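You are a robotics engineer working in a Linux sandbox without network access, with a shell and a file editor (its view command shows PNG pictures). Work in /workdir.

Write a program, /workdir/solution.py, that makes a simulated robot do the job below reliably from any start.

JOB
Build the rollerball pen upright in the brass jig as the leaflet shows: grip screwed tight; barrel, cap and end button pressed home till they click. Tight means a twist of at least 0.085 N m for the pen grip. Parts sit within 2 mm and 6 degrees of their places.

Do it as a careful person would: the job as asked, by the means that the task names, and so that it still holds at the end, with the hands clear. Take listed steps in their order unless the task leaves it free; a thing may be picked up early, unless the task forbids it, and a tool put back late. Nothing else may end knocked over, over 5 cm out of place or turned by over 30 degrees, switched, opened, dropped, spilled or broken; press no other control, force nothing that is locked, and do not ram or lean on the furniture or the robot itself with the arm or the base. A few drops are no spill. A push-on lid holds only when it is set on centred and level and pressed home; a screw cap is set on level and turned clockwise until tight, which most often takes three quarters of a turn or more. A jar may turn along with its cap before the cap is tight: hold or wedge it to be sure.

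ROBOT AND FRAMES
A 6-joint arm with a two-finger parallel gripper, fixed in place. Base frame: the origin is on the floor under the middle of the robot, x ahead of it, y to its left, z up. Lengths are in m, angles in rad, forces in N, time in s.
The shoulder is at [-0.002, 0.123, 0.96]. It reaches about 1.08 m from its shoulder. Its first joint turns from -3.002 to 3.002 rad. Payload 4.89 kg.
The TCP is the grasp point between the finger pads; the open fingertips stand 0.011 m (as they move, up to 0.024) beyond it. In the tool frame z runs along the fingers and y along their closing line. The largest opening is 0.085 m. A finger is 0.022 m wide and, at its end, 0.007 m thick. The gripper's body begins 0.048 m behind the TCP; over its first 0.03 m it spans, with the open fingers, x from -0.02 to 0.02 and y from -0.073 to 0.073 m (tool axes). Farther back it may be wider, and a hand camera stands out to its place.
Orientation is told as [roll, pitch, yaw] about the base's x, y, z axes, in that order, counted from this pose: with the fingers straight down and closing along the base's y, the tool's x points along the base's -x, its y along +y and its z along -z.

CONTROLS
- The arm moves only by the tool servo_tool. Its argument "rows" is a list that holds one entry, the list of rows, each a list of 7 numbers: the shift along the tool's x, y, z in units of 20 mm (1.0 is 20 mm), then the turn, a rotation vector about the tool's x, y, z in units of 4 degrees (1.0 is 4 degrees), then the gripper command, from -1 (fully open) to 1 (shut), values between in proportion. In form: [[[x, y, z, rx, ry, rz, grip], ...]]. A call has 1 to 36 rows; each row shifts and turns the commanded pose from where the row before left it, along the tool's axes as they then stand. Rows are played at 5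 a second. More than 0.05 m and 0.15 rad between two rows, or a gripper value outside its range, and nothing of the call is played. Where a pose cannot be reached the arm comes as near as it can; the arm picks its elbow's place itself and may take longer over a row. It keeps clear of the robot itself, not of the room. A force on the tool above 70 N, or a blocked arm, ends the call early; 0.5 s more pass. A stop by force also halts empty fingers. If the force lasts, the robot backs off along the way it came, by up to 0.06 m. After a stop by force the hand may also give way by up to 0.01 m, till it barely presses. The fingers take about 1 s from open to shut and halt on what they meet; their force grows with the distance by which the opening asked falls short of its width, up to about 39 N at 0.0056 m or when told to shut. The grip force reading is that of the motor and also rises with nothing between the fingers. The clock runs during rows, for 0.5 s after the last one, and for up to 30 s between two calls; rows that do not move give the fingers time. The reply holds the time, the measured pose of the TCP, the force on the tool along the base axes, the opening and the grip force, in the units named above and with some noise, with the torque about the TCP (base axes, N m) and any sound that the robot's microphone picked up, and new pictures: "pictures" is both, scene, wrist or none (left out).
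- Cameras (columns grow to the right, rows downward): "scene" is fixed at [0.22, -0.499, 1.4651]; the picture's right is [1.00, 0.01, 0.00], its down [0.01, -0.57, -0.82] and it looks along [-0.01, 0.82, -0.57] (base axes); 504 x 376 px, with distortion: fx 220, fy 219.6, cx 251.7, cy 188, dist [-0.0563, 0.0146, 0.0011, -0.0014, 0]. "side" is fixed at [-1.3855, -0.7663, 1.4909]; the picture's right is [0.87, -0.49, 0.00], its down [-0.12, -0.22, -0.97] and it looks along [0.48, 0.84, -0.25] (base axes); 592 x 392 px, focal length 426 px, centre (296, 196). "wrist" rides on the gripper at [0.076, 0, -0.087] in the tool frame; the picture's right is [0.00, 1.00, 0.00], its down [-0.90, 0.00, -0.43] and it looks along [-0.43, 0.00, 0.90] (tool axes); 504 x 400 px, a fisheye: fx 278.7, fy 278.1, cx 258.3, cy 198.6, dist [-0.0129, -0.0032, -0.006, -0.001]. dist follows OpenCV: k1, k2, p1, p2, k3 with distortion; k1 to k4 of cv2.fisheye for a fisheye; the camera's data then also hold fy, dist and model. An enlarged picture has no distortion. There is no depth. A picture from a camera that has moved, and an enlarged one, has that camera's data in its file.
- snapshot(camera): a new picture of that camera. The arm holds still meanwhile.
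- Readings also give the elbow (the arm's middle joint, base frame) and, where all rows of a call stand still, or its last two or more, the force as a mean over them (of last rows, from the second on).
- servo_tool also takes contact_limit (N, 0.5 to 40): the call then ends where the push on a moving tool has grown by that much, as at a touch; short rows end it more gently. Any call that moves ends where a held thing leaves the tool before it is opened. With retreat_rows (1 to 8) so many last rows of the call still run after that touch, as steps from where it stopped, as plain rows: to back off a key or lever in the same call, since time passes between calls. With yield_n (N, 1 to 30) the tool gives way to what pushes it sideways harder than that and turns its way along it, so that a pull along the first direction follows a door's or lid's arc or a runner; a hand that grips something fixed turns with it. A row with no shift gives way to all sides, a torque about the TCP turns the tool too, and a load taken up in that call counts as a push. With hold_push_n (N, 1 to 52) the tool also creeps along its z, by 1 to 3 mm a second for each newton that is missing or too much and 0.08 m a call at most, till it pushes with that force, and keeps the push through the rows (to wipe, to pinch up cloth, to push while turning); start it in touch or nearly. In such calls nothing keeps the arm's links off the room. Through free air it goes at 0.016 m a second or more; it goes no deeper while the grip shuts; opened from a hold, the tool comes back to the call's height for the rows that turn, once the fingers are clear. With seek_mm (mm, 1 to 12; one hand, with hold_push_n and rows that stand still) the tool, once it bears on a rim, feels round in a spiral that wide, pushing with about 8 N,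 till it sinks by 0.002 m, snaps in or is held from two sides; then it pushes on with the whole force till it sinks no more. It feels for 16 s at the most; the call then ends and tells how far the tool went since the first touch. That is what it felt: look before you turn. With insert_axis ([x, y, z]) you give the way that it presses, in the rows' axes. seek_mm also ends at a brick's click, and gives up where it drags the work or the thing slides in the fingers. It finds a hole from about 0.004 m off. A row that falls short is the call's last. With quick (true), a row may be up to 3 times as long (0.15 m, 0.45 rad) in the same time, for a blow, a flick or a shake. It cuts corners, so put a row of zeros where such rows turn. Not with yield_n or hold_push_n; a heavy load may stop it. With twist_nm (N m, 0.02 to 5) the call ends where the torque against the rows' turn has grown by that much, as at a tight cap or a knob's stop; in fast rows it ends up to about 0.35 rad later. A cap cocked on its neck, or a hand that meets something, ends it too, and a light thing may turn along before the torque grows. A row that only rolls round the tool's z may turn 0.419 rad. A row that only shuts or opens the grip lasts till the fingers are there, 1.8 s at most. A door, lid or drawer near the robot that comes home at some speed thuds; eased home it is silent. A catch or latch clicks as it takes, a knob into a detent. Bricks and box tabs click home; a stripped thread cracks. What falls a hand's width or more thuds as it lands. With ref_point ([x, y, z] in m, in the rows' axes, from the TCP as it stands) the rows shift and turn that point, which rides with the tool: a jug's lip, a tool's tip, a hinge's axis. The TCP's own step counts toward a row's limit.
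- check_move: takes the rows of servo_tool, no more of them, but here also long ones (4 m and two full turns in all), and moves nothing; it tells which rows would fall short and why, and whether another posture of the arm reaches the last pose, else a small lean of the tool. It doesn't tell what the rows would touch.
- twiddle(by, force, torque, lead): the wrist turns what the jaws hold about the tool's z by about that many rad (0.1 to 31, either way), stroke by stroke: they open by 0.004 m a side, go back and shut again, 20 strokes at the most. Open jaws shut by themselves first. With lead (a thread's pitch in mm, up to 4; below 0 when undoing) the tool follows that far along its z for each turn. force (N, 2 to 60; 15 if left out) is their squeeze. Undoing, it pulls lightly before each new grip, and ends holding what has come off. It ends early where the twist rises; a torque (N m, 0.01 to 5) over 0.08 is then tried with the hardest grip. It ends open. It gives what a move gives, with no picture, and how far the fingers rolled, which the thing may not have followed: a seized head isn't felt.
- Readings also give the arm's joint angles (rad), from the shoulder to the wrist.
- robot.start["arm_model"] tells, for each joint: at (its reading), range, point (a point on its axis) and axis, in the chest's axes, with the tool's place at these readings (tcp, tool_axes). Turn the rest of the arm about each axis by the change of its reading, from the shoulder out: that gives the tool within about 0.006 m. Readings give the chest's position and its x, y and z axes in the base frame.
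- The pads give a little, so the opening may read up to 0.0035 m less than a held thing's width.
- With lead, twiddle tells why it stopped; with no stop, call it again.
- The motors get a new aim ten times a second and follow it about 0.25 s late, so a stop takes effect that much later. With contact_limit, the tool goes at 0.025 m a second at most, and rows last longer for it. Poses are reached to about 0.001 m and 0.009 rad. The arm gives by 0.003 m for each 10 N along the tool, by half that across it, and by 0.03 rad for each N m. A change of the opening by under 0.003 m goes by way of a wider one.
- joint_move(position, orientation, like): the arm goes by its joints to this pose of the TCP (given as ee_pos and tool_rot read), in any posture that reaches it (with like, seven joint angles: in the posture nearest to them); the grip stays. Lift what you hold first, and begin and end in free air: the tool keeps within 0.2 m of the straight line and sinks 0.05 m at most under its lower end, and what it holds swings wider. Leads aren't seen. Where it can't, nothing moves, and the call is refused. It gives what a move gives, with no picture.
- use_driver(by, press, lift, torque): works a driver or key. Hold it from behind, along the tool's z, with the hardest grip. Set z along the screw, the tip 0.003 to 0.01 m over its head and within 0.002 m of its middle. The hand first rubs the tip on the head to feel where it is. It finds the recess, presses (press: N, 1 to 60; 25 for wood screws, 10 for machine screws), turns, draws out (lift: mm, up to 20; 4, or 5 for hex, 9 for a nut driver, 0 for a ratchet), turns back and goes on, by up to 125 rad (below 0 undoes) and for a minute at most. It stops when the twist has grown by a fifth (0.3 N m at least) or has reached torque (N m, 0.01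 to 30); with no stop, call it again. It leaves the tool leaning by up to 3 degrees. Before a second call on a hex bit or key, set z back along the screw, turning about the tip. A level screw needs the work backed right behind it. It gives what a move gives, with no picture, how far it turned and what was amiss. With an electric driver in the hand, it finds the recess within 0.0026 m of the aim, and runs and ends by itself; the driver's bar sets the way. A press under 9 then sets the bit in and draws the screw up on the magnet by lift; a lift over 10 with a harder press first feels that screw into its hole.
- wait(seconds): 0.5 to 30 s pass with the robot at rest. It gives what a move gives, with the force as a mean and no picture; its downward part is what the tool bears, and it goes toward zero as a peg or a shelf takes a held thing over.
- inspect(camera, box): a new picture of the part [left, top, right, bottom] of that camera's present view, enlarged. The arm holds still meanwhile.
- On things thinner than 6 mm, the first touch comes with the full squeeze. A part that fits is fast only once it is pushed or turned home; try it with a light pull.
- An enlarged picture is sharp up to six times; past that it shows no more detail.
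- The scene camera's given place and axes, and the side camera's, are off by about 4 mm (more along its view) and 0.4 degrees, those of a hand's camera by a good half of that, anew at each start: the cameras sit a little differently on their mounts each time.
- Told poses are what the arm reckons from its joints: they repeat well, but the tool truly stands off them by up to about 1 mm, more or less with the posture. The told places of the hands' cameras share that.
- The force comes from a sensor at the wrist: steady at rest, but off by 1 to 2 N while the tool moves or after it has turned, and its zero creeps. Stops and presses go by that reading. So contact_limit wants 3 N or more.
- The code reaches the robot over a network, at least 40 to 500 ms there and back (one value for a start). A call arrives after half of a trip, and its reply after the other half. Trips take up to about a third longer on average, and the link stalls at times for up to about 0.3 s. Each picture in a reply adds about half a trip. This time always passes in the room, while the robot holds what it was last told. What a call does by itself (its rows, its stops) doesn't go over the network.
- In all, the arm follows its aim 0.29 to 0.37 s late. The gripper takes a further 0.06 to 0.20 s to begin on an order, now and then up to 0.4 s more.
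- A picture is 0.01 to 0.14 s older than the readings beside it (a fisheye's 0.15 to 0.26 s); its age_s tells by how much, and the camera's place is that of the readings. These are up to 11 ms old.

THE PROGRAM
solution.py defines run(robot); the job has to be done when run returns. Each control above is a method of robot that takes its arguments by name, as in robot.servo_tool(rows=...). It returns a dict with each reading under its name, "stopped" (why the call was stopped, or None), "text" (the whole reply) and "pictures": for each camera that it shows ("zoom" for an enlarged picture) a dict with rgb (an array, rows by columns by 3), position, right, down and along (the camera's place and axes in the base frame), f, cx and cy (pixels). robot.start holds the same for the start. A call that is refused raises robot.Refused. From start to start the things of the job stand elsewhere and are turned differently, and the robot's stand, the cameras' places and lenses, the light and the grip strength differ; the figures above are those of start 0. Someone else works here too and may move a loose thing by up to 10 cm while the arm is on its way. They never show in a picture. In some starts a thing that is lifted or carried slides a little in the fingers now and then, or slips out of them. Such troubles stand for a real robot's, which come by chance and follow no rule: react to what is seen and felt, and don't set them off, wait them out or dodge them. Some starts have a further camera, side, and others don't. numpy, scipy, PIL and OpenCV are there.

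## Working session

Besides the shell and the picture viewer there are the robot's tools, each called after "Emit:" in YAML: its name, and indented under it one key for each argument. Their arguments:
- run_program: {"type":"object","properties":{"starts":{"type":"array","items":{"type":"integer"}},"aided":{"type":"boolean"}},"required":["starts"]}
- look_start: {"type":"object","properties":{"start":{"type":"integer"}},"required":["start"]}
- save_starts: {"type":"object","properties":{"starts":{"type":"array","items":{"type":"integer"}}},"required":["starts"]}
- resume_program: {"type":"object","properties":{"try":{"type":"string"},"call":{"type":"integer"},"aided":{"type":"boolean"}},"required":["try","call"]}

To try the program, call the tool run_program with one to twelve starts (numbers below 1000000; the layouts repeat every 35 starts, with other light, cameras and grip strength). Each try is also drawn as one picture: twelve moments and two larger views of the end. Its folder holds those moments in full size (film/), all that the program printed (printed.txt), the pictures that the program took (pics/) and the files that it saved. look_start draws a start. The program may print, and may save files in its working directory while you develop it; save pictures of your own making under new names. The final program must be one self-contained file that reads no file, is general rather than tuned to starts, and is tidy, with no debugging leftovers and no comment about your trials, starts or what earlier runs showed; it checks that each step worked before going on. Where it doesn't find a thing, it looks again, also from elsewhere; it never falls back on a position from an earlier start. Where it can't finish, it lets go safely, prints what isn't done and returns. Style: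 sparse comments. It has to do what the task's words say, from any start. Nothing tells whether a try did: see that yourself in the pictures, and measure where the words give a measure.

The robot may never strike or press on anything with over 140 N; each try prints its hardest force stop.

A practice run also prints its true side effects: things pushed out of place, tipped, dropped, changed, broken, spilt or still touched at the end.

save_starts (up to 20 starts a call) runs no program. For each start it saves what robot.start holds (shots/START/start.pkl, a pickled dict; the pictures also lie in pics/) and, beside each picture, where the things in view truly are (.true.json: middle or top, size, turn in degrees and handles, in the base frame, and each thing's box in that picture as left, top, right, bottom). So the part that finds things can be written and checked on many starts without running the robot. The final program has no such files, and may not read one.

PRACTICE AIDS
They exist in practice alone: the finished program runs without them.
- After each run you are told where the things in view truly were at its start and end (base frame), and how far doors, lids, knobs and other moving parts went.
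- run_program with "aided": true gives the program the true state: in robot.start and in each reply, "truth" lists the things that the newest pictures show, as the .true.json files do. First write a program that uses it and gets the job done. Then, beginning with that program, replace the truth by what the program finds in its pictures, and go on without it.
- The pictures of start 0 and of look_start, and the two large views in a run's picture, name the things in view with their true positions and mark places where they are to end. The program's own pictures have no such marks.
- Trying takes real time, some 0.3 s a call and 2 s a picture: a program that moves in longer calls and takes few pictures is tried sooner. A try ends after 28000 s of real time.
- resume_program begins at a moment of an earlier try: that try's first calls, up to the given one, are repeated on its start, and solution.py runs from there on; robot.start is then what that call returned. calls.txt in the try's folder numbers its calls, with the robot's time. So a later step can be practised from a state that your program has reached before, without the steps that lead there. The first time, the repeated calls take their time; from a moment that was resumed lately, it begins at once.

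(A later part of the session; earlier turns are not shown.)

```bash
cd /workdir; cat src/i_job.py
```

```text
# ---------------------------------------------------------------- building the pen

TOUCH, HARD_PUSH = 3.5, 35
SNUG, TIGHT = 0.12, 0.2
CLIP_PLAY = 0.06
ENTERED, CAPTURE = 2.8 * MM, 0.55 * MM    # how deep a part is surely in, and how near its hole it drops in


def pad_axes(hand):
    """Level along the pads towards the camera's side, across the pads, and up."""
    across = unit(hand.R[:, 1] * [1, 1, 0])
    return np.c_[np.cross(UP, across), across, UP] * [1, -1, 1]


def squeezed(grasp, solid):
    """The grasp once the pads have laid the part's axis between them."""
    flat = abs(grasp.axis[1]) > 0.7
    laid = unit(grasp.axis * ([0, 1, 0] if flat else [1, 0, 1]))
    grasp = turned(grasp, swing(grasp.axis, laid), (solid.min(0) + solid.max(0)) / 2)
    across = grasp(solid)[:, 1]
    return grasp.shifted(-(across.min() + across.max()) / 2 * Y)


def turned(pose, vector, pivot):
    R = turn(vector) @ pose.R
    return Pose(pose(pivot) - R @ pivot, R)


def rolled(pose, angle):
    return pose @ upright((0, 0, 0), angle)


def likeliest_hole(touches, spread):
    """Where the hole most likely is after these touches on its rim; on a chamfer, deeper means nearer."""
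    offsets = np.dstack(np.mgrid[-20:21, -20:21]) * 0.2 * MM
    away = np.linalg.norm(offsets[:, :, None] - touches[:, :2], axis=3)
    belief = (1 + np.sum((offsets / spread) ** 2, 2) / 4) ** -3 * np.prod(1 - 0.85 * np.exp(-(away / CAPTURE) ** 4), 2)
    rims = [touches[:, 2] - 0.9 * away.clip(max=chamfer) for chamfer in (0, 1.3 * MM, 2.8 * MM)]
    belief *= sum(np.prod(1 + ((rim - rim.mean(2, keepdims=True)) / (0.6 * MM)) ** 2, 2) ** -2 for rim in rims)
    return offsets.reshape(-1, 2)[blur(belief / belief.max(), 1.5).argmax()]


class Job(Bench):
    """Takes the parts one by one to the pen."""

    def __init__(self, robot):
        super().__init__(robot)
        self.detours, self.done, self.screwed, self.width = collections.Counter(), [], False, 0.0

    def best_fit(self, part, starts, views, spread, **options):
        """Fits the part from each start; a later start has to be clearly better to win."""
        others = self.things(part)
        maps, rest = [view.evidence for view in views], [view.unexplained(others) for view in views]
        fits = [refine(part.shape, start, views, spread, others, **options) for start in starts]
        gloss = 0.4 if part is self.held else 0.0    # a held part mirrors the fingers, so its colours count less
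        fits = [(pose, support * (gloss + (1 - gloss) * likeness(part, pose, views, maps, rest, others)))
                for pose, support in fits]
        return max([(fits[0][0], 1.15 * fits[0][1]), *fits[1:]], key=lambda fit: fit[1])

    def rested(self, part, pose):
        """The pose with the part's lowest point on the floor under it."""
        floors = np.r_[self.floors(pose(part.middle), part), self.jig.p[2] + part.slots[:, 2]]
        gap = min(floors - pose(part.shape.corners)[:, 2].min(), key=abs)
        return pose.shifted(gap * UP) if abs(gap) < 4 * MM else pose

    def approach(self, part):
        """Brings the open hand over the part and makes sure that it is still there."""
        doubted, stuck, held_at = None, False, part.zone.mean() * UP
        for _ in range(7):
            seen = self.rested(part, self.loose[part])
            plan = Planner(self, part).plan(seen, choosy=self.detours[part] < 3)
            if not plan:
                if stuck:
                    self.nudge(*Planner(self, part).nudge(seen))
                self.find_again(part, seen.p)
                stuck = True
                continue
            self.arm.grip(plan.opening)
            self.travel(plan.hand)
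            views = [self.look(seen(held_at), max(0.025, 0.4 * part.length))]
            starts = [rolled(seen, angle) for angle in ((0, -0.35, 0.35) if part is BARREL else (0,))]
            if part.slender and abs(seen.axis[2]) < 0.5:
                starts += [turned(seen, UP * by, part.mark) for by in (-0.16, -0.08, 0.08, 0.16)]
            pose, quality = self.best_fit(part, starts, views, [1.5 * MM, 1.5 * MM, 0, 0.01, 0.01, 0.04], pivot=held_at)
            shift = pose(held_at) - seen(held_at)
            if quality > 0.5 * SURE:
                self.loose[part] = pose
                if np.linalg.norm(shift) < 2.5 * MM and angle_between(pose, seen) < 0.2:
                    return plan._replace(hand=plan.hand.shifted(shift))
            elif doubted and np.linalg.norm(doubted.p - seen.p) < 2 * MM:
                return plan
            else:
                doubted = seen
                self.find_again(part, seen.p)
        raise Trouble(f"the {part.name} cannot be taken where it was seen")

    def nudge(self, hand, stroke):
        arm = self.arm
        arm.grip(0.0)
        self.travel(hand)
        if not arm.descend(arm.pose.p[2] - hand.p[2], TOUCH):
            arm.play(line(arm.aim, arm.aim.shifted(stroke), 3 * MM, 1), contact_limit=TOUCH)
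            arm.move(arm.aim.shifted(-3 * MM * unit(stroke)))
        self.travel(arm.aim)

    def pick(self, part, plan):
        arm = self.arm
        self.missed.append(plan.hand)
        arm.centre(np.zeros(3), plan.hand.p)
        arm.descend(arm.pose.p[2] - plan.hand.p[2], 5, 5 * MM, 1.2 * MM)
        if arm.pose.p[2] > plan.hand.p[2] + 2 * MM:
            raise Trouble("the fingers met something")
        grasps = [squeezed(arm.pose.inverse() @ self.loose[part], plan.solid)]
        if part.period and abs(grasps[0].axis[1]) < 0.7:
            on_flats = rolled(grasps[0], wrap(bearing(grasps[0].R[1]), part.period))
            grasps += [squeezed(rolled(on_flats, angle), plan.solid) for angle in (0, np.pi / 6)[:1 + (part is BARREL)]]
        arm.grip(0.0)
        misses = [abs(np.ptp(grasp(plan.solid)[:, 1]) - arm.opening - 0.4 * MM) for grasp in grasps]
        if not arm.holding or (plan.direct and min(misses) > min(3.5 * MM, part.girth / 2)):
            raise Trouble(f"the fingers missed the {part.name}")
        self.held, self.width, self.grasp = part, arm.opening, grasps[np.argmin([misses[0] + 0.5 * MM, *misses[1:]])]
        del self.loose[part], self.missed[-1]

    def carried(self):
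        return self.arm.pose @ self.grasp

    def let_go(self, opening, places):
        """Eases off, opens, and notes where the part was left."""
        arm = self.arm
        if arm.pose.p[2] > arm.aim.p[2] + 1.2 * MM:
            arm.rise(arm.pose.p[2] - arm.aim.p[2])
        places[self.held], self.held = self.carried(), None
        arm.grip(opening)
        self.travel(arm.aim)

    def put_down(self, goal, opening):
        part, arm = self.held, self.arm
        self.travel(goal)
        arm.descend(arm.pose.p[2] - goal.p[2] + 1.5 * MM, TOUCH)
        self.let_go(opening, self.loose)
        self.detours[part] += 1

    def pen_top(self):
        tops = [pose.p[2] + part.length for part, pose in self.built.items()]
        return max(tops, default=self.jig.p[2] + BARREL.mouth)

    def fit_grasp(self, views, better):
        """Where the held part is: as it was picked, unless a slide in the fingers fits so many times better."""
        part, hand = self.held, self.arm.pose
        axes, pivot = pad_axes(hand), part.zone.mean() * UP
        (along, across, _), (tilt, roll) = axes.T, (0.02, 0.08) if part is CLIP else (0.006, 0.005)
        starts = [self.carried()]
        if part.period:
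            starts += [hand @ squeezed(rolled(self.grasp, k * part.period / 4), part.shape.corners)
                       for k in (-2, -1, 1, 2)]
        firm = self.best_fit(part, starts, views, [0.8 * MM, 0.8 * MM, 0.5 * MM, tilt, 0.015, roll],
                             axes=axes, pivot=pivot)
        guess = Pose(starts[0].p, firm[0].R)
        starts += [guess.shifted(by * MM * way) for way in (UP, along) for by in (-9, -6, -3, 3, 6)]
        starts += [guess.shifted(-by * UP) for by in np.arange(min(SLIDE, part.length / 2), 10 * MM, -3 * MM)]
        starts += [turned(guess, across * by, pivot) for by in (-0.3, -0.2, -0.1, -0.05, 0.05, 0.1, 0.2, 0.3)]
        for _ in range(2):
            slid = self.best_fit(part, starts, views, [3 * MM, 0.8 * MM, 4 * MM, 3 * tilt, 0.06, 2 * roll],
                                 axes=axes, pivot=pivot, reach=2 * MM)
            starts = [slid[0]]
        return slid if slid[1] > better * firm[1] + 0.04 else firm

    def measure_grasp(self, better):
        part, guess = self.held, self.carried()
        corners = part.shape.corners
        views = [self.look(guess((corners.min(0) + corners.max(0)) / 2), 0.016 + 0.5 * np.ptp(corners[:, 2]))]
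        if part.slender:
            views.append(self.look(guess.p, 0.025))
        pose, quality = self.fit_grasp(views, better)
        if quality > 0.8 * SURE:
            self.grasp = self.arm.pose.inverse() @ pose

    def measure_pen(self, part):
        """The pen has play in the jig: sees where its axis is at the part's mouth."""
        base, mouth = part.base, self.jig.p + part.mouth * UP
        shape, pose = (base.shape, self.built[base]) if base else (JIG, self.jig)
        others = [thing for thing in self.things() if thing[0] is not shape]
        if self.held:
            others.append((self.held.shape, self.carried()))
        play, views = 0.009 if base else 0, [self.look(mouth - 4 * MM * UP, 0.025)]
        fit, support = refine(shape, pose, views, [0.6 * MM, 0.6 * MM, 0.4 * MM, play, play, 0.03], others,
                              pivot=pose.local(self.jig.p + 0.03 * UP))
        return np.r_[fit(pose.local(mouth))[:2], mouth[2]] if support > 0.25 else mouth

    def line_up(self, opening, again):
        """Measures part and pen from one place, then holds the part just over its mouth; gives the mouth."""
        part, arm = self.held, self.arm
        for _ in range(3):
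            cost, hand = Planner(self, part).seat(self.grasp, opening)
            if not np.isfinite(cost):
                raise Trouble(f"the {part.name} is held badly")
            seated = hand @ self.grasp
            self.travel(hand.shifted((self.pen_top() + 10 * MM - seated.p[2]) * UP - STAND_OFF * pad_axes(hand)[:, 0]))
            self.measure_grasp(1.2 if again or arm.opening < self.width - 2.5 * MM else 2.0)
            if angle_between(self.carried(), seated) < 0.08:
                break
        mouth, now = self.measure_pen(part), self.carried()
        beside = mouth + 2.5 * MM * seated.R[:, 0] * (part is CLIP)
        height = max(now.p[2], self.pen_top() + 4 * MM + SLIDE - part.shape.corners[:, 2].min())
        over = Pose([*beside[:2], height], seated.R) @ self.grasp.inverse()
        arm.move(arm.aim.shifted((height - now.p[2]) * UP), over, step=0.012)
        arm.centre(self.grasp.p, beside)
        arm.descend(self.carried().p[2] - mouth[2] - 4 * MM, TOUCH, 3 * MM, 1.5 * MM)
        return mouth

    def feel_in(self, mouth):
        """Lowers the held part onto its mouth, and hops about on the rim till it goes in."""
        part, arm, axes, touches = self.held, self.arm, pad_axes(self.arm.pose), np.zeros((0, 3))
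        sight = (mouth - (arm.pose @ self.eye.mount).p) @ axes
        spread = np.hypot(0.6, [min(1.5, 0.6 * abs(sight[0] / sight[2])), 0]) * MM
        deep, goal, rim = 1.2 * MM if part is GRIP else ENTERED, mouth, 0.0
        for _ in range(12):
            arm.centre(self.grasp.p, goal)
            met = arm.descend(self.carried().p[2] - mouth[2] + 5 * MM, max(TOUCH, 0.3 * part.click), 12 * MM)
            if not arm.holding:
                raise Trouble(f"the {part.name} slipped out")
            touch = (self.carried().p - mouth) @ axes
            entered = not met or touch[2] < max(-deep, min(1.8 * MM - deep, rim - 1 * MM - 0.6 * deep))
            if entered or touch[2] > 9 * MM:
                break
            touches = np.r_[touches, [touch]]
            goal, rim = mouth + axes[:, :2] @ likeliest_hole(touches, spread), np.percentile(touches[:, 2], 75)
            arm.rise(2.5 * MM)
        if len(touches) > 1:
            self.grasp = arm.pose.inverse() @ self.carried().shifted(-rim * UP)
        return entered

    def push_home(self):
        """Tells whether the held part went down to its seat, or so near it that it can be let go."""
        part, arm = self.held, self.arm
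        seat, force = self.jig.p[2] + part.seat, part.click or TOUCH + 1
        beyond = force * GIVE + 1.5 * MM
        arm.descend(self.carried().p[2] - seat + beyond, force, beyond + 5 * MM, (0.6 + 0.02 * force) * MM)
        return arm.clicked or self.carried().p[2] - seat < np.clip(0.45 * (part.mouth - part.seat), 5.5 * MM, 14 * MM)

    def insert(self, opening):
        if not any(self.feel_in(self.line_up(opening, again)) and self.push_home() for again in range(3)):
            raise Trouble(f"the {self.held.name} does not go in")
        self.let_go(opening, self.built)

    def see_on_pen(self, part, sure=SURE):
        """Looks at the part from the side; gives its height over its seat, or None if it is not on the pen."""
        left = self.built[part]
        yaw = left.yaw if part is CLIP else self.jig.yaw
        seat = upright(self.jig.p + part.seat * UP, yaw)
        top = seat((part.length - min(part.length / 2, 12 * MM)) * UP)
        rises = np.arange(0, min(part.mouth - part.seat + 3 * MM, 0.016), 3 * MM)
        views, middle, front = [], top - 8 * MM * UP * (part is CLIP), level(yaw) * (part is CLIP)
        for least in (1.5 * sure, sure):
            for _ in range(2):
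                views += self.look_anew(middle, 0.03, 0.2, views, part, tilt=0.95, gaze=0.35, front=front)
            if not views:
                raise Trouble("there is no way to look at the pen")
            starts = [seat.shifted(rise * UP) for rise in rises]
            if part is CLIP:
                starts += [rolled(seat, angle) for angle in np.arange(1, 21) * 0.3]
            spread = [1.5 * MM, 1.5 * MM, 2 * MM, 0.01, 0.01, 0.15 if part is CLIP else 0.03]
            pose, quality = self.best_fit(part, starts, views, spread, pivot=seat.local(top))
            if quality > least and np.linalg.norm((pose(seat.local(top)) - top)[:2]) < 5 * MM:
                self.built[part] = upright([*self.jig.p[:2], pose.p[2]], pose.yaw)
                return pose.p[2] - seat.p[2]
        return None

    def straddle(self, part, height, headings=HEADINGS):
        """Lowers the open upright hand round the pen till the fingertips are at this height."""
        arm = self.arm
        hand = self.fingers_down(self.jig.p + height * UP, part.girth, headings)
        arm.grip(part.girth + 10 * MM)
        self.travel(hand)
        arm.centre(np.zeros(3), self.measure_pen(part))
        if arm.descend(arm.pose.p[2] - hand.p[2], 5, 4 * MM, 1 * MM):
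            raise Trouble("the fingers met the pen")

    def screw(self):
        arm = self.arm
        self.straddle(GRIP, GRIP.seat + 5.5 * MM)
        stopped = next(filter(None, (arm.twiddle(12.0, SNUG) for _ in range(4))), "")
        self.screwed = "torque asked" in stopped
        for _ in range(2 * self.screwed):
            arm.twiddle(0.8, TIGHT)
        self.travel(arm.aim)

    def clip_askew(self):
        return abs(wrap(self.built[CLIP].yaw - self.jig.yaw)) > CLIP_PLAY

    def turn_clip(self):
        arm, yaw = self.arm, self.built[CLIP].yaw
        by, ahead = np.clip(wrap(self.jig.yaw - yaw), -2, 2), bearing(self.jig.p - SHOULDER)
        heading = ahead + wrap(yaw + by / 2 - ahead, np.pi) - by / 2
        self.straddle(CLIP, CLIP.seat - 0.5 * MM, [heading])
        arm.grip(0.0)
        if arm.opening > CLIP.girth - 2.5 * MM:
            arm.move(Pose(arm.aim.p, turn(UP * by) @ arm.aim.R), turn_step=0.08)
            self.built[CLIP] = rolled(self.built[CLIP], by)
        arm.grip(CLIP.girth + 10 * MM)
        self.travel(arm.aim)

    def secure(self, part):
        """Checks the part on the pen, and does the next thing that it lacks; tells whether it lacked nothing."""
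        high, left = self.see_on_pen(part), self.built[part]
        if high is None:
            with contextlib.suppress(Trouble):
                self.find_again(part, self.jig.p)
                return False
            self.built[part] = left
            high = self.see_on_pen(part, SURE / 2)
        if high is None:
            del self.built[part]
            raise Trouble(f"the {part.name} is neither on the pen nor anywhere else")
        if part is GRIP and not self.screwed:
            self.screw()
        elif part.click and (high > 1.5 * MM or not self.arm.clicked):
            self.press_on(self.fingers_down(self.built[part](part.length * UP), 0.0), HARD_PUSH)
            self.arm.clicked = True
            self.travel(self.arm.aim)
        elif high > 1.5 * MM:
            self.loose[part] = self.built.pop(part)
        elif part is CLIP and self.clip_askew():
            self.turn_clip()
        else:
            self.built[part] = upright(self.jig.p + part.seat * UP, self.built[part].yaw)
            return True
        return False

    def empty_hand(self):
        """Lays down what is still held, opens and withdraws."""
        arm = self.arm
        if self.held and arm.holding:
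            opening = arm.opening + 7 * MM
            lean = np.arccos(-arm.pose.axis[2].clip(-1, 1)) * np.sign(-arm.pose.R[2, 0])
            ways = list(Planner(self, self.held).set_down(self.grasp, opening, lean))
            if ways:
                self.put_down(min(ways, key=lambda way: way[1])[0], opening)
        elif self.held:
            last = self.carried()
            if np.linalg.norm((last.p - self.jig.p)[:2]) < 4 * MM:
                self.built[self.held] = last
            else:
                self.loose[self.held] = upright([*last.p[:2], self.jig.p[2]])
            self.held = None
        if not self.held:
            arm.grip(max(arm.opening + 6 * MM, 0.02))
        self.travel(arm.aim)

    def mount(self, part):
        lost, troubles = False, 0
        for _ in range(24):
            try:
                if lost:
                    self.empty_hand()
                    if part not in self.built:
                        self.find_again(part, self.loose.get(part, self.jig).p)
                    lost = False
                if part not in self.built:
                    plan, self.arm.clicked = self.approach(part), False
                    self.pick(part, plan)
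                    if plan.direct:
                        self.insert(plan.opening)
                    else:
                        self.put_down(plan.goal, plan.opening)
                        lost = True
                elif self.secure(part):
                    return
            except (Trouble, self.robot.Refused) as trouble:
                print(f"{part.name}: {trouble}")
                lost, troubles = True, troubles + 1
                if troubles > 7:
                    break
        raise Trouble(f"the {part.name} could not be mounted")

    def check_clip(self):
        """Putting the button on can turn the clip."""
        self.done.remove(CLIP)
        for sure in np.linspace(SURE, SURE / 2, 5):
            if self.see_on_pen(CLIP, sure) is None:
                continue
            if not self.clip_askew():
                return self.done.append(CLIP)
            with contextlib.suppress(Trouble):
                self.turn_clip()
        raise Trouble("the clip is not seen to point along the jig")

    def build(self):
        for _ in range(3):
            try:
                self.survey()
                break
            except (Trouble, self.robot.Refused) as trouble:
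                print(f"survey: {trouble}")
        else:
            raise Trouble("the bench could not be surveyed")
        for part in PARTS:
            self.mount(part)
            self.done.append(part)
        self.check_clip()

    def withdraw(self):
        if self.jig:
            self.empty_hand()
            self.arm.rise(0.05, 0.025)


def run(robot):
    job = Job(robot)
    try:
        job.build()
    except Exception as trouble:
        print(f"Stopped: {trouble}. Not done:", ", ".join(part.name for part in PARTS if part not in job.done))
    with contextlib.suppress(Trouble, robot.Refused):
        job.withdraw()
```

```bash
cd /workdir; cat src/f_arm.py; cat src/e_finding.py
```

```text
# ---------------------------------------------------------------- the arm

SHOULDER = np.array([0.06, 0.0, 0.96])
UPPER_ARM, FOREARM, WRIST_OFFSET, WRIST_LINK, TOOL_LENGTH = 0.425, 0.392, 0.134, 0.1, 0.242
LINK_RADIUS, LEAST_SPAN, FULL_SPAN, LEAST_PITCH = 0.06, 0.195, 0.812, -0.25
CAMERA = np.array([0.076, 0.0, -0.087])
FULLY_OPEN, THREAD_PITCH = 0.085, 1.0
GIVE = 0.3 * MM    # of the arm, for each newton
ROOMY = 14 * MM    # the distance kept from things on the way
SLIDE = 21 * MM    # how far a part can slide in the fingers and still be held


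class Trouble(Exception):
    """A step did not work."""


def dot(a, b):
    return np.sum(a * b, -1, keepdims=True)


def leg(hypotenuse, other):
    return np.sqrt((hypotenuse ** 2 - other ** 2).clip(min=0))


def reach_at(height):
    """How near and how far ahead of the shoulder the forearm can end at this height over it."""
    leant_back = UPPER_ARM * np.sin(LEAST_PITCH) + leg(FOREARM, height - UPPER_ARM * np.cos(LEAST_PITCH))
    return np.maximum(leant_back, leg(LEAST_SPAN, height)), leg(FULL_SPAN, height)


def posture(p, R):
    """For arrays of hand poses: which ones are in easy reach, the first and last joint, and points in the links."""
    wrist = p - TOOL_LENGTH * R[..., 2] - SHOULDER
    radius = np.hypot(wrist[..., :1], wrist[..., 1:2]).clip(min=WRIST_OFFSET)
    base = np.arctan2(wrist[..., 1:2], wrist[..., :1]) - np.arcsin(WRIST_OFFSET / radius)
    out = np.cos(base) * X + np.sin(base) * Y
    left = np.cross(UP, out)
    link = unit(np.cross(R[..., 2], left))
    end = wrist - WRIST_LINK * link - WRIST_OFFSET * left
    span = np.linalg.norm(end, axis=-1, keepdims=True)
    bend = np.arccos(((span ** 2 + UPPER_ARM ** 2 - FOREARM ** 2) / (2 * span * UPPER_ARM)).clip(-1, 1))
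    pitch = np.arctan2(dot(end, out), end[..., 2:]) - bend
    elbow = UPPER_ARM * (np.sin(pitch) * out + np.cos(pitch) * UP)
    roll = np.arctan2(-dot(R[..., 0], np.cross(R[..., 2], link)), -dot(R[..., 0], link))
    easy = (span < FULL_SPAN - 7 * MM) & (dot(end, out) > reach_at(end[..., 2:])[0] + 7 * MM) & (np.abs(roll) < 2.9)
    easy &= (radius > 0.22) & (dot(p - SHOULDER, out) > 0.3) & (np.abs(dot(R[..., 2], left)) < 0.9)
    links = [end, wrist, wrist - WRIST_LINK * link, end + 0.06 * left]
    links += [end + share * (elbow - end) for share in (0.15, 0.3, 0.5)]
    return easy[..., 0], base[..., 0], roll[..., 0], np.stack(links, -2) + SHOULDER


def within_reach(p, R):
    """The hand places, moved level to or from the shoulder where they are too far or too near."""
    _, base, _, links = posture(p, R)
    out, end = np.cos(base)[..., None] * X + np.sin(base)[..., None] * Y, links[..., 0, :] - SHOULDER
    return p + out * (dot(end, out).clip(*reach_at(end[..., 2:])) - dot(end, out))


def chart(pose):
    """Place, lean and heading as numbers that interpolate without winding the wrist through its stop."""
    lean = swing(-UP, pose.axis)
    heading = bearing(-(turn(-lean) @ pose.R)[:, 0])
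    _, base, roll, _ = posture(pose.p, pose.R)
    return np.r_[pose.p, lean, base - roll + wrap(heading - base + roll)]


def line(start, goal, step, turn_step):
    """Poses from the start (left out) to the goal."""
    a, b = chart(start), chart(goal)
    count = max(np.linalg.norm((b - a)[:3]) / step, np.linalg.norm((b - a)[3:]) / turn_step, 1)
    charts = np.linspace(a, b, int(np.ceil(count - 1e-6)) + 1)[1:]
    return [Pose(c[:3], turn(c[3:6]) @ hand_turn(c[6])) for c in charts]


def path(poses, step, turn_step):
    return [pose for start, goal in zip(poses, poses[1:]) for pose in line(start, goal, step, turn_step)]


def stack(poses):
    return np.array([pose.p for pose in poses]), np.array([pose.R for pose in poses])


class Arm:
    """Keeps track of the commanded pose (aim) and the measured one."""

    def __init__(self, robot):
        self.robot, self.asked, self.clicked = robot, FULLY_OPEN, False
        self.note(robot.start)
        self.aim = self.pose

    def note(self, reply):
        self.pose = Pose(reply["ee_pos"], Rotation.from_euler("xyz", reply["tool_rot"]).as_matrix() @ DOWNWARD)
        self.opening = reply["grip_width"]
        self.clicked |= any(sound in reply["text"].partition("heard:")[2] for sound in ("snap", "click"))
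        return reply["stopped"] if "stopped" in reply else None

    @property
    def holding(self):
        return self.asked == 0 and self.opening > 1 * MM

    def play(self, poses, **options):
        """Leads the aim through the poses; tells why the arm stopped early, if it did."""
        for first in range(0, len(poses), 36):
            rows = []
            for pose in poses[first:first + 36]:
                step, self.aim = self.aim.inverse() @ pose, pose
                rows.append([*step.p / 0.02, *turn_vector(step.R) / np.radians(4), 1 - 2 * self.asked / FULLY_OPEN])
            stopped = self.note(self.robot.servo_tool(rows=[np.array(rows).tolist()], **options))
            if stopped:
                self.aim = self.pose
                return stopped
        return None

    def move(self, *goals, step=0.035, turn_step=0.12):
        p, R = stack(path([self.aim, *goals], step, turn_step))
        poses = path([self.aim, *map(Pose, within_reach(p, R), R)], 0.045, 0.14)
        stopped = self.play(poses + poses[-1:])
        miss = self.aim.inverse() @ self.pose
        if np.linalg.norm(miss.p) > 1.5 * MM or np.linalg.norm(turn_vector(miss.R)) > 0.008:
            self.aim = self.pose
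        if stopped or np.linalg.norm(miss.p) > 8 * MM:
            raise Trouble(f"a move ended early ({stopped or 'out of reach'})")

    def rise(self, by, step=8 * MM):
        self.move(self.aim.shifted(UP * by), step=step)

    def descend(self, by, force, gently=8 * MM, step=0.7 * MM):
        """Goes straight down, the last stretch gently; tells whether it met something."""
        start, slower, end = self.aim, self.aim.shifted(-UP * max(0.0, by - gently)), self.aim.shifted(-UP * by)
        if by > 0 and self.play(line(start, slower, 3.5 * MM, 1) + line(slower, end, step, 1), contact_limit=force):
            self.aim = Pose([*start.p[:2], self.pose.p[2]], start.R)
            return True
        return False

    def centre(self, held_point, place, tolerance=0.3 * MM):
        """Brings a point of the tool frame over a place. The servo swallows small steps, so it hops."""
        for _ in range(3):
            miss = (place - self.pose(held_point)) * [1, 1, 0]
            if np.linalg.norm(miss) < tolerance:
                break
            goal = self.aim.shifted(miss)
            self.move(goal.shifted(2 * MM * UP + 1.5 * MM * unit(miss)), goal)

    def grip(self, opening):
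        self.asked = min(opening, FULLY_OPEN)
        self.play([self.aim] * 2)

    def twiddle(self, by, torque):
        stopped = self.note(self.robot.twiddle(by=by, lead=THREAD_PITCH, torque=torque))
        self.aim, self.asked = self.pose, self.opening
        return stopped


# ---------------------------------------------------------------- keeping clear

def box_points(x, y, z, pitch):
    """Points on the faces of a box with these ranges (mm)."""
    axes = [np.linspace(*span, int(np.ceil((span[1] - span[0]) / pitch)) + 1) for span in (x, y, z)]
    points = np.array(list(itertools.product(*axes)))
    return points[np.any((points == points.min(0)) | (points == points.max(0)), 1)] * MM


@functools.cache
def hand_points(opening_mm):
    """Points on the fingers, and points on the rest of the hand."""
    pad, back, knuckle = finger_boxes(opening_mm * MM)
    y = opening_mm / 2
    finger = np.concatenate([box_points((-x, x), (y0, y1), (z0, z1), 4) for x, y0, y1, z0, z1 in (pad, back)])
    links = np.r_[box_points((-knuckle[0], knuckle[0]), knuckle[1:3], knuckle[3:], 6),
                  box_points((-20, 20), (y + 2, y + 34), (-48, -27), 7)]
    side = np.r_[finger, links]
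    body = [box_points((-20, 20), (-y - 2, y + 2), (-46, -33), 5),
            box_points((-20, 20), (-56 - 0.4 * y, 56 + 0.4 * y), (-82, -46), 10),
            box_points((60, 98), (-15, 15), (-112, -60), 10),
            box_points((-56, -30), (-15, 15), (-105, -60), 10)]
    body += [(ring_of(20) * 42 - UP * z) * MM for z in range(82, 240, 14)]
    return np.r_[side, side * [1, -1, 1]], np.concatenate(body)


class Room:
    """Things as heights over the table; whatever is clear of them is also clear on its way straight up."""

    def __init__(self, things, floor, middle):
        self.things, self.floor, self.middle, self.reliefs = things, floor, middle, {}

    def heights(self, points, margin):
        if margin not in self.reliefs:
            grid = Grid(self.middle, 0.55 + 6 * margin, max(1 * MM, margin / 6))
            self.reliefs[margin] = grid, grid.relief(self.things, self.floor, margin)
        grid, relief = self.reliefs[margin]
        return grid.read(relief, points)

    def sunk(self, points, p, R, margin):
        """For each pose: how far the deepest of its points lies under the heights."""
        placed = points @ R.transpose(0, 2, 1) + p[:, None]
        return (self.heights(placed, margin) - placed[..., 2]).max(1)

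    def lack(self, p, R, opening, margin):
        """For each hand pose: how far it must rise to come clear; below 0 if it is clear."""
        fingers, body = hand_points(round(opening / MM))
        links = posture(p, R)[3]
        arm = (self.heights(links, LINK_RADIUS + 0.01) - links[..., 2]).max(1) + LINK_RADIUS
        return np.max([self.sunk(fingers, p, R, margin), self.sunk(body, p, R, margin + 4 * MM) + 3 * MM, arm], 0)


# ---------------------------------------------------------------- finding things

class Grid:
    """A square raster on the table."""

    def __init__(self, middle, half, cell):
        self.corner, self.cell, self.count = middle[:2] - half, cell, int(2 * half / cell)

    def cells(self, points):
        return ((points[..., :2] - self.corner) / self.cell).round().astype(np.int32)

    def points(self, heights):
        v, u = np.indices((self.count, self.count)) * self.cell
        return np.dstack([self.corner[0] + u, self.corner[1] + v, heights + 0 * u])

    def read(self, image, points):
        u, v = np.moveaxis(self.cells(points).clip(0, self.count - 1), -1, 0)
        return image[v, u]

    def relief(self, things, floor, margin=0.0):
        """The height of the things over each cell, each widened by the margin."""
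        heights = np.full((self.count, self.count), floor, np.float32)
        solids = [pose(corners) for shape, pose in things for corners, _, _ in shape.pieces]
        for corners in sorted(solids, key=lambda c: c[:, 2].max()):
            hull, top = cv2.convexHull(self.cells(corners)), corners[:, 2].max()
            cv2.fillConvexPoly(heights, hull, top)
            cv2.polylines(heights, [hull], True, top, max(1, round(2 * margin / self.cell)))
        return heights


def spots_in(image, sigma):
    return blur(image, sigma) - blur(image, 4 * sigma)


def mean_over(image, mask):
    return cv2.filter2D(image, -1, mask / mask.sum())


def peaks(image, apart, count, least):
    """Rows and columns of the highest local maxima."""
    found = np.argwhere((image == cv2.dilate(image, np.ones((apart, apart)))) & (image > least))
    return [tuple(cell) for cell in sorted(found, key=lambda cell: -image[tuple(cell)])[:count]]


def best_placing(shape, places, yaws, views):
    """The upright pose, of all these places and yaws, whose colours agree best."""
    places = np.repeat(places, np.shape(yaws)[-1], 0)
    yaws = np.broadcast_to(yaws, (len(places) // np.shape(yaws)[-1], np.shape(yaws)[-1]))
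    turns = Rotation.from_rotvec(yaws.reshape(-1, 1) * UP).as_matrix()
    score, area = agreement(shape, places, turns, views, [view.evidence for view in views])
    best = np.argmax(score / (area + 0.2 * area.max() + 1e-9))
    return Pose(places[best], turns[best])


def jig_hints(view):
    """Rays towards brass on dark walnut, each with its strength."""
    r, g, b = cv2.split(view.logs * LOG_STEP)
    scale = view.focal / 0.75
    brass = spots_in(g - b - 0.8 * (r - g), 8 * MM * scale)
    walnut, dark = spots_in(r - g - 0.3 * (g - b), 20 * MM * scale), spots_in(-g, 20 * MM * scale)
    hint = np.cbrt(brass.clip(min=0) * walnut.clip(min=0) * dark.clip(min=0))
    return [(hint[cell], view.ray(np.array(cell[::-1]))) for cell in peaks(hint, 31, 4, 0.02)]


def guess_jig(view, ray):
    """A rough pose for a jig near a ray of the view."""
    origin, scale = view.camera.p, view.focal / 0.75
    brass = blur(presence(view.evidence, [BRASS]), 8 * MM * scale)
    away = np.linalg.norm(np.dstack(np.indices(brass.shape)[::-1]) - view.project(origin + ray), axis=2)
    ray = view.ray(np.array(np.unravel_index(np.argmax(brass * (away < 0.03 * scale)), brass.shape)[::-1]))
    for _ in range(2):
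        places = origin + ray * np.arange(0.4, 1.2, 0.02)[:, None] - 30 * MM * UP
        pose = best_placing(ROUGH_JIG, places, np.arange(18) * np.pi / 18, [view])
        pose, _ = climb(ROUGH_JIG, pose, [view], [view.evidence], np.array([4 * MM, 4 * MM, 0, 0, 0, 0.1]))
        ray = unit(pose.p + 30 * MM * UP - origin)
    return pose


def fit_jig(views, guess):
    """Fits the jig from several distances along the first view's line of sight; gives pose and quality."""
    sight, fits = guess.p + 25 * MM * UP - views[0].camera.p, []
    for nearer in np.arange(-0.08, 0.25, 0.04):
        pose = guess.shifted(-nearer * sight)
        for reach in (6 * MM, 3 * MM):
            pose, support = refine(JIG, pose, views, [0.05] * 3 + [0, 0, 0.2], reach=reach)
        fits.append((pose, support * colour_share(JIG, pose, views, [view.evidence for view in views])))
    return max(fits, key=lambda fit: fit[1])


def fit_leaflet(views, jig):
    """The leaflet's stand faces the jig from a little way off."""
    angles, ranges = np.meshgrid(np.radians(np.arange(0, 360, 5)), np.arange(0.14, 0.4, 0.02))
    angles, ranges = angles.reshape(-1, 1), ranges.reshape(-1, 1)
    places = jig.p + ranges * np.c_[np.cos(angles), np.sin(angles), 0 * angles]
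    pose = best_placing(ROUGH_LEAFLET, places, angles - np.pi / 2 + np.radians(np.arange(-24, 25, 8)), views)
    maps = [view.evidence for view in views]
    pose, _ = climb(ROUGH_LEAFLET, pose, views, maps, np.array([0.02, 0.02, 0, 0, 0, 0.08]))
    for reach in (0.03, 0.01):
        pose, support = refine(LEAFLET, pose, views, [0.03, 0.03, 3 * MM, 0, 0, 0.1], reach=reach)
    return pose, support * colour_share(ROUGH_LEAFLET, pose, views, maps)


def colour_map(views, maps, colours, points):
    """How much the views agree that a raster of points has one of the colours."""
    total, count = 0.0, 1.0
    for view, evidence in zip(views, maps):
        share, seen = view.flat(blur(presence(evidence, colours), 1.2), points)
        total, count = total + share * seen, count + seen
    return np.float32(total / count)


def fit_slab(shape, views, middle, half, others, stock=()):
    """Finds a slab of pale wood on the pale table: its top is brighter than its sides and its shadow."""
    grid = Grid(middle, half, 2 * MM)
    maps = [view.evidence for view in views]
    marks = [colour_map(views, maps, part.colours, grid.points((middle + part.slots[0] + part.mark)[2]))
             for part in stock]
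    half_length, half_width, top = shape.pieces[0][0].max(0)
    points = grid.points(middle[2] + top)
    total, count = np.zeros((*points.shape[:2], 3), np.float32), np.full(points.shape[:2], 0.01, np.float32)
    for view in views:
        wood, seen = view.flat(presence(view.evidence, [WOOD]), points)
        flat = view.flat(blur(view.logs.mean(2) * LOG_STEP, 1.2), points)[0]
        dx, dy = (cv2.Sobel(flat, -1, *order) / 4 for order in ((1, 0), (0, 1)))
        norm = np.sqrt(dx * dx + dy * dy + 0.12 ** 2)
        total += np.dstack([dx / norm, dy / norm, wood]) * seen[..., None]
        count += seen
    dx, dy, wood = cv2.split(total / count[..., None])
    wood[(grid.relief(others, 0) > 0) | (count < 1)] = -1
    reach = int(np.hypot(half_length, half_width) / grid.cell) + 2
    v, u = (np.indices((2 * reach + 1,) * 2) - reach) * grid.cell
    yaws, scores = np.radians(np.arange(0, 180, 2.5)), []
    for c, s in np.float32(np.c_[np.cos(yaws), np.sin(yaws)]):
        x, y = c * u + s * v, c * v - s * u
        past_end, past_side = np.abs(x) - half_length, np.abs(y) - half_width
        ends, sides = (np.abs(past_end) < grid.cell) & (past_side < 0), (np.abs(past_side) < grid.cell) & (past_end < 0)
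        along, across = c * dx + s * dy, c * dy - s * dx
        score = mean_over(wood, (past_end < 0) & (past_side < 0)).clip(min=0) ** 3
        for way in (-1, 1):
            score *= (mean_over(-way * along, ends & (way * x > 0)) + 0.05).clip(min=0) ** 0.5
            score *= (mean_over(-way * across, sides & (way * y > 0)) + 0.05).clip(min=0) ** 0.5
        for part, mark in zip(stock, marks):
            score *= 0.1 + mean_over(mark, np.hypot(np.abs(x) - part.slots[-1, 0], y) < 8 * MM)
        scores.append(score.astype(np.float16))
    scores, fits = np.array(scores), []
    for cell in peaks(scores.max(0).astype(np.float32), 15, 3, 0):
        for flip in (0, np.pi):
            pose = upright(points[cell] - UP * top, yaws[scores[(..., *cell)].argmax()] + flip)
            pose, support = refine(shape, pose, views, [5 * MM, 5 * MM, 0, 0, 0, 0.05], others, 2 * MM)
            fits.append((pose, support * float(scores[(..., *cell)].max()) ** 0.5))
    return max(fits, key=lambda fit: fit[1], default=(None, 0.0))


def part_hints(part, views, maps, grid, ground):
    """Places on the ground (a relief) where the views show a spot of the part's colours."""
    points = grid.points(ground + part.girth / 2)
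    hint = spots_in(colour_map(views, maps, part.colours, points), max(part.girth, 10 * MM) / 4 / grid.cell)
    return [(hint[cell], points[cell]) for cell in peaks(hint, 11, 6, max(0.02, 0.25 * hint.max()))]


def distinct(scores, turns, count):
    """The indices of the best attitudes that are unlike each other."""
    left, chosen = np.argsort(-scores), []
    while len(left) and len(chosen) < count:
        chosen.append(left[0])
        left = left[np.sum(turns[left] * turns[left[0]], (1, 2)) < 2.5]
    return chosen


def likeness(part, pose, views, maps, unexplained, others):
    """How well the part's colours fill its outline, and no more than that."""
    within = colour_share(part.rough, pose, views, maps, others)
    return within * (1 - spill(part.shape, pose, views, unexplained, part.colours)) ** 2


def unsupported(part, pose, others):
    """Whether the part's upper half is near nothing that it could lean on."""
    points = pose(part.rough.skin[:, :3])
    upper = points[points[:, 2] > points[:, 2].mean()]
    return all(shape.gap(place.local(upper)) > 4 * MM for shape, place in others)


def fit_part(part, views, maps, others, spot, floors, rests=None):
    """Tries the part's ways to rest, on floors of these heights, with its mark over the spot."""
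    showing = [(view, evidence) for view, evidence in zip(views, maps) if view.holds(view.project(spot), -20)]
    views, maps = zip(*showing or [(views[0], maps[0])])
    trials = []
    for turns, floor in itertools.product(rests or part.rests, floors):
        leaning = turns is LEANING or turns is PROPPED
        lowest = (turns[:, 2] @ part.shape.corners.T).min(1)
        places = np.c_[spot[:2] - (turns @ part.mark)[:, :2], floor - lowest]
        shifts = np.r_[[0 * X], 4 * MM * ring_of(6)]
        scores = np.array([agreement(part.rough, places + shift, turns, views, maps)[0] for shift in shifts])
        for best in distinct(scores.max(0), turns, 6 if leaning else 4):
            slide = 3 * MM + (part.length / 6 if abs(turns[best, 2, 2]) < 0.5 else 0)
            spread = np.array([slide, slide, 2 * MM * leaning, 0.2 * leaning, 0.2 * leaning, 0.15])
            pose = Pose(places[best] + shifts[scores[:, best].argmax()], turns[best])
            pose, score = climb(part.rough, pose, views, maps, spread, others)
            if turns is not PROPPED or not unsupported(part, pose, others):
                trials.append((score * (0.9 if leaning else 1), pose, spread + [0, 0, 0.5 * MM, 0.02, 0.02, 0]))
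    trials.sort(key=lambda trial: -trial[0])
    fits = [(None, 0.0)]
    for score, pose, spread in trials[:6]:
        if score > 0.7 * trials[0][0]:
            pose, support = refine(part.shape, pose, views, spread, others, pivot=part.middle)
            fits.append((pose, support * likeness(part, pose, views, maps, maps, others)))
    return max(fits, key=lambda fit: fit[1])
```

```bash
cd /workdir; cat runs/050_start271/say.txt | head -80; ls runs/050_start271; cat tmp/w1.py; cat dev/log.py
```

```text
[46 85s v24]   MOVE RAISED a move ended early (out of reach) goal [-263.9  300.1 1449.5] lean 20 roll -21 easy True miss [225.4  35.4  -0.4] 26 q [ 76.6 -14.5   0.   56.7  54.   80.6 -33.8] t: 84.8
[46 85s v24]  find_jig RAISED Trouble('a move ended early (out of reach)')
[46 85s v24] survey RAISED Trouble('a move ended early (out of reach)')
[70 130s v36]   MOVE RAISED a move ended early (out of reach) goal [-251.   313.4 1449.5] lean 20 roll -21 easy True miss [186.9  20.1  -0.8] 45 q [ 87.  -11.2   0.   53.5  53.5  88.2  -3.1] t: 129.5
[70 130s v36]  find_jig RAISED Trouble('a move ended early (out of reach)')
[70 130s v36] survey RAISED Trouble('a move ended early (out of reach)')
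[94 172s v48]   MOVE RAISED a move ended early (out of reach) goal [-273.2  289.7 1449.5] lean 20 roll -21 easy True miss [222.7  38.6   0.5] 56 q [ 85.8 -11.6   0.   53.4  52.7  89.9   1.8] t: 172.0
[94 172s v48]  find_jig RAISED Trouble('a move ended early (out of reach)')
[94 172s v48] survey RAISED Trouble('a move ended early (out of reach)')
[94 172s v48] end cpu 41
calls.txt
film
film.png
log.pkl
pics
printed.txt
say.txt
solution.py
views.pkl
import sys
exec(open('/workdir/dev/off.py').read()); exec(open('/workdir/dev/offv.py').read())
run=sys.argv[1]; idx=[int(a)-1 for a in sys.argv[2].split(',')]
V,D=load(run,only=idx); ims=[]
for v in V:
    e=D['log'][v.index]; nxt=D['log'][min(v.index+1,len(D['log'])-1)]
    v.eye.error=e['error']
    im=overlay(v) if len(sys.argv)>3 else v.rgb.clip(0,255).astype(np.uint8).copy()
    cv2.putText(im,f"{v.index+1} {v.tag} {e['part']}",(4,16),cv2.FONT_HERSHEY_SIMPLEX,.55,(0,255,0),2); ims.append(im)
    print(v.index+1,v.tag,'roll',np.degrees(posture(v.hand.p,v.hand.R)[2]).round())
montage(ims,cols=min(4,len(ims)),size=378 if len(ims)>2 else 504)


# ---- development logging
import pickle, time, sys, traceback
LOG = dict(log=[], truth={}, events=[])
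NOW = dict(t=0.0, truth={}, calls=0, depth=0)
TN={'barrel':'pen barrel','refill':'ink refill','trim ring':'trim ring','grip':'pen grip','cap':'pen cap','clip':'pocket clip','end button':'end button'}
def say(*a):
    with np.printoptions(precision=1, suppress=True, linewidth=200): print(f"[{NOW['calls']} {NOW['t']:.0f}s v{len(LOG['log'])}]" + ' ' * NOW['depth'], *a, file=open('say.txt', 'a'))
def note_truth(r):
    for t in r.get('truth') or []:
        LOG['truth'].setdefault(t['name'], t); old = NOW['truth'].get(t['name']); NOW['truth'][t['name']] = t; t['call'] = NOW['calls']
        if old and np.linalg.norm(np.subtract(old['centre'], t['centre'])) > 0.004 and TN.get(NOW.get('part')) != t['name']:
            say('!! MOVED', t['name'], old['centre'], t['centre'], old.get('tilt'), t.get('tilt'), 'last seen', old['call'])
class Spy:
    def __init__(s, r): s.r = r; s.start = r.start; s.Refused = r.Refused
    def __getattr__(s, n):
        f = getattr(s.r, n)
        def call(**k):
            if NOW['calls'] > 1500: raise RuntimeError('call cap')
            r = f(**k); NOW['calls'] += 1; NOW['t'] = r.get('t', NOW['t']); note_truth(r)
            heard = r['text'].partition('heard:')[2].split('\n')[0]
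            st = r.get('stopped')
            if heard or (st and 'changed by as much as was asked' not in st): say('   *', n, 'heard:' + heard if heard else '', st and st[:130].replace('the force on the tool changed by as much as was asked', 'CONTACT').split('CONTACT')[0], r.get('contact_force'))
            if n == 'twiddle': say('   twiddle', r.get('fingers rolled'), r['ee_pos'], r.get('torque'))
            NOW['last'] = r
            return r
        return call
def state(self):
    return dict(things={n: (p.p, p.R) for n, p in [*((k.name, v) for k, v in {**self.loose, **self.built}.items()), *((n, self.fixtures[s]) for n, s in dict(jig=JIG, leaflet=LEAFLET, board=BOARD, block=BLOCK).items() if s in self.fixtures)]},
        built=[p.name for p in self.built], held=self.held and (self.held.name, self.grasp.p, self.grasp.R), error=self.eye.error.copy(), gain=self.eye.gain.copy())
def zoom(self, box):
    r = self.robot.inspect(camera="wrist", box=[float(e) for e in box]); pic = r["pictures"]["zoom"]
    f = sys._getframe(1); names = []
    while f and len(names) < 9: names.append(f.f_code.co_name); f = f.f_back
    tag = [n for n in names if n not in ('look', 'look_anew', 'look_twice', '<listcomp>', 'wrapped')][0]
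    LOG['log'].append(None)
    with open('views.pkl', 'ab') as out: pickle.dump(dict(cp=self.eye.mount.p, cR=self.eye.mount.R, tag=tag, part=NOW.get('part'), call=NOW['calls'], pic=pic, p=self.arm.pose.p, R=self.arm.pose.R, w=self.arm.opening, truth=r.get('truth'), **state(self)), out)
    LOG.update(cp=self.eye.mount.p, cR=self.eye.mount.R)
    v = View(pic, self.arm.pose, self.arm.opening, self.eye); v.index = len(LOG['log']) - 1
    return v
Bench.zoom = zoom
def terr(part, pose):
    t = NOW['truth'].get(TN[part.name])
    if t is None or pose is None: return ''
    c = pose((part.shape.corners.min(0) + part.shape.corners.max(0)) / 2)
    return f"err {((c - t['centre']) * 1e3).round(1)} tilt {np.degrees(np.arccos(pose.axis[2].clip(-1, 1))):.0f}/{t['tilt']}" + (' stale' if t['call'] < NOW['calls'] - 1 else '')
def spy(cls, name, after=None, before=None):
    f = getattr(cls, name)
    def wrapped(self, *a, **k):
        ctx = before(self, *a) if before else None
        NOW['depth'] += 1
        try: r = f(self, *a, **k)
        except Exception as e:
            NOW['depth'] -= 1; say(name, 'RAISED', repr(e)); raise
        NOW['depth'] -= 1
        if after: after(self, r, ctx, *a)
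        return r
    setattr(cls, name, wrapped)
def lean_of(h): return round(float(np.degrees(np.arccos(-h.axis[2].clip(-1, 1)) * np.sign(h.R[2, 0] * -1))))
def b_mount(s, part): NOW['part'] = part.name; say('==', part.name); LOG['events'].append((part.name, NOW['calls'], state(s)))
spy(Job, 'mount', before=b_mount)
spy(Bench, 'survey', lambda s, r, c: say('survey jig', s.jig.p * 1e3, round(np.degrees(s.jig.yaw), 1), 'cal', s.eye.error * 1e3, *[f"\n      {p.name} {terr(p, q)}" for p, q in s.loose.items()]))
spy(Bench, 'examine', lambda s, r, c, part, spot, *a: say('examine', part.name, spot * 1e3, '->', [p.name for p in s.loose if p not in c]), lambda s, *a: set(s.loose))
spy(Bench, 'find_again', lambda s, r, c, part, near: say('find_again', part.name, terr(part, s.loose.get(part))))
spy(Planner, 'plan', lambda s, r, c, *a: say('plan NONE RAISED') if not r else say('plan', 'direct' if r.direct else 'DETOUR', round(r.score, 2), 'lean', lean_of(r.hand), '->', lean_of(r.goal), 'open', round(r.opening * 1e3, 1)))
spy(Job, 'best_fit', lambda s, r, c, part, starts, *a: say(' fit', sys._getframe(2).f_code.co_name, 'q', round(r[1], 2), 'moved', (r[0](part.middle) - starts[0](part.middle)) * 1e3, 'turn', np.degrees(turn_vector(r[0].R @ starts[0].R.T)), terr(part, r[0])))
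spy(Job, 'pick', lambda s, r, c, part, plan: say('picked w', round(s.arm.opening * 1e3, 1), 'miss', (s.arm.pose.p - plan.hand.p) * 1e3))
spy(Job, 'measure_pen', lambda s, r, c, part: say(' pen off', (r - s.jig.p)[:2] * 1e3))
def a_descend(s, r, c, by, force, *a):
    j = NOW['job']
    if j.held: say('  descend', round(by * 1e3, 1), force, 'met' if r else 'free', 'foot', (j.carried().p - j.jig.p) * 1e3, 'F', NOW['last'].get('contact_force'))
    elif r: say('  descend met', force, NOW['last'].get('contact_force'))
spy(Arm, 'descend', a_descend)
spy(Job, 'feel_in', lambda s, r, c, *a: say('feel_in', r))
spy(Job, 'see_on_pen', lambda s, r, c, part, *a: say('on pen', r and round(r * 1e3, 1), 'yaw', part in s.built and round(np.degrees(wrap(s.built[part].yaw - s.jig.yaw)), 1)))
spy(Bench, 'press_on', lambda s, r, c, hand, force: say('press_on', force, round((r - hand.p[2] + tip_length(0.0)) * 1e3, 1)))
for _n in ('put_down', 'nudge', 'screw', 'turn_clip', 'empty_hand', 'find_jig', 'calibrate', 'search_everywhere'): spy(Job if hasattr(Job, _n) and not hasattr(Bench, _n) else Bench, _n, lambda s, r, c, *a, _n=_n: say(_n))
def save(): pickle.dump(LOG, open('log.pkl', 'wb'))
_init = Job.__init__
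def __init__(self, robot): NOW['job'] = self; _init(self, robot)
Job.__init__ = __init__
_run = run
def run(robot):
    t = time.process_time()
    try: _run(Spy(robot))
    except Exception: say(traceback.format_exc()); print(traceback.format_exc()[-300:])
    finally: say('end cpu', round(time.process_time() - t)); save()
_move = Arm.move
def move(self, *goals, **k):
    try: _move(self, *goals, **k)
    except Trouble as e:
        g = goals[-1]; say('MOVE RAISED', str(e)[:60], 'goal', g.p * 1e3, 'lean', lean_of(g), 'roll', round(float(np.degrees(posture(g.p, g.R)[2]))), 'easy', posture(g.p, g.R)[0], 'miss', (self.pose.p - g.p) * 1e3, round(np.degrees(angle_between(g, self.pose))), 'q', np.degrees(NOW['last'].get('joint angles')), NOW['last']['text'][:400].split('\n')[0]); raise
Arm.move = move
spy(Job, 'push_home', lambda s, r, c: r or say('push_home RAISED short'))
spy(Bench, 'follow_slab', lambda s, r, c, shape: say('follow_slab', 'board' if shape is BOARD else 'block', 'same' if s.fixtures[shape] is c else f'RAISED moved {((s.fixtures[shape].p - c.p) * 1e3).round(1)}'), lambda s, shape: s.fixtures[shape])
```

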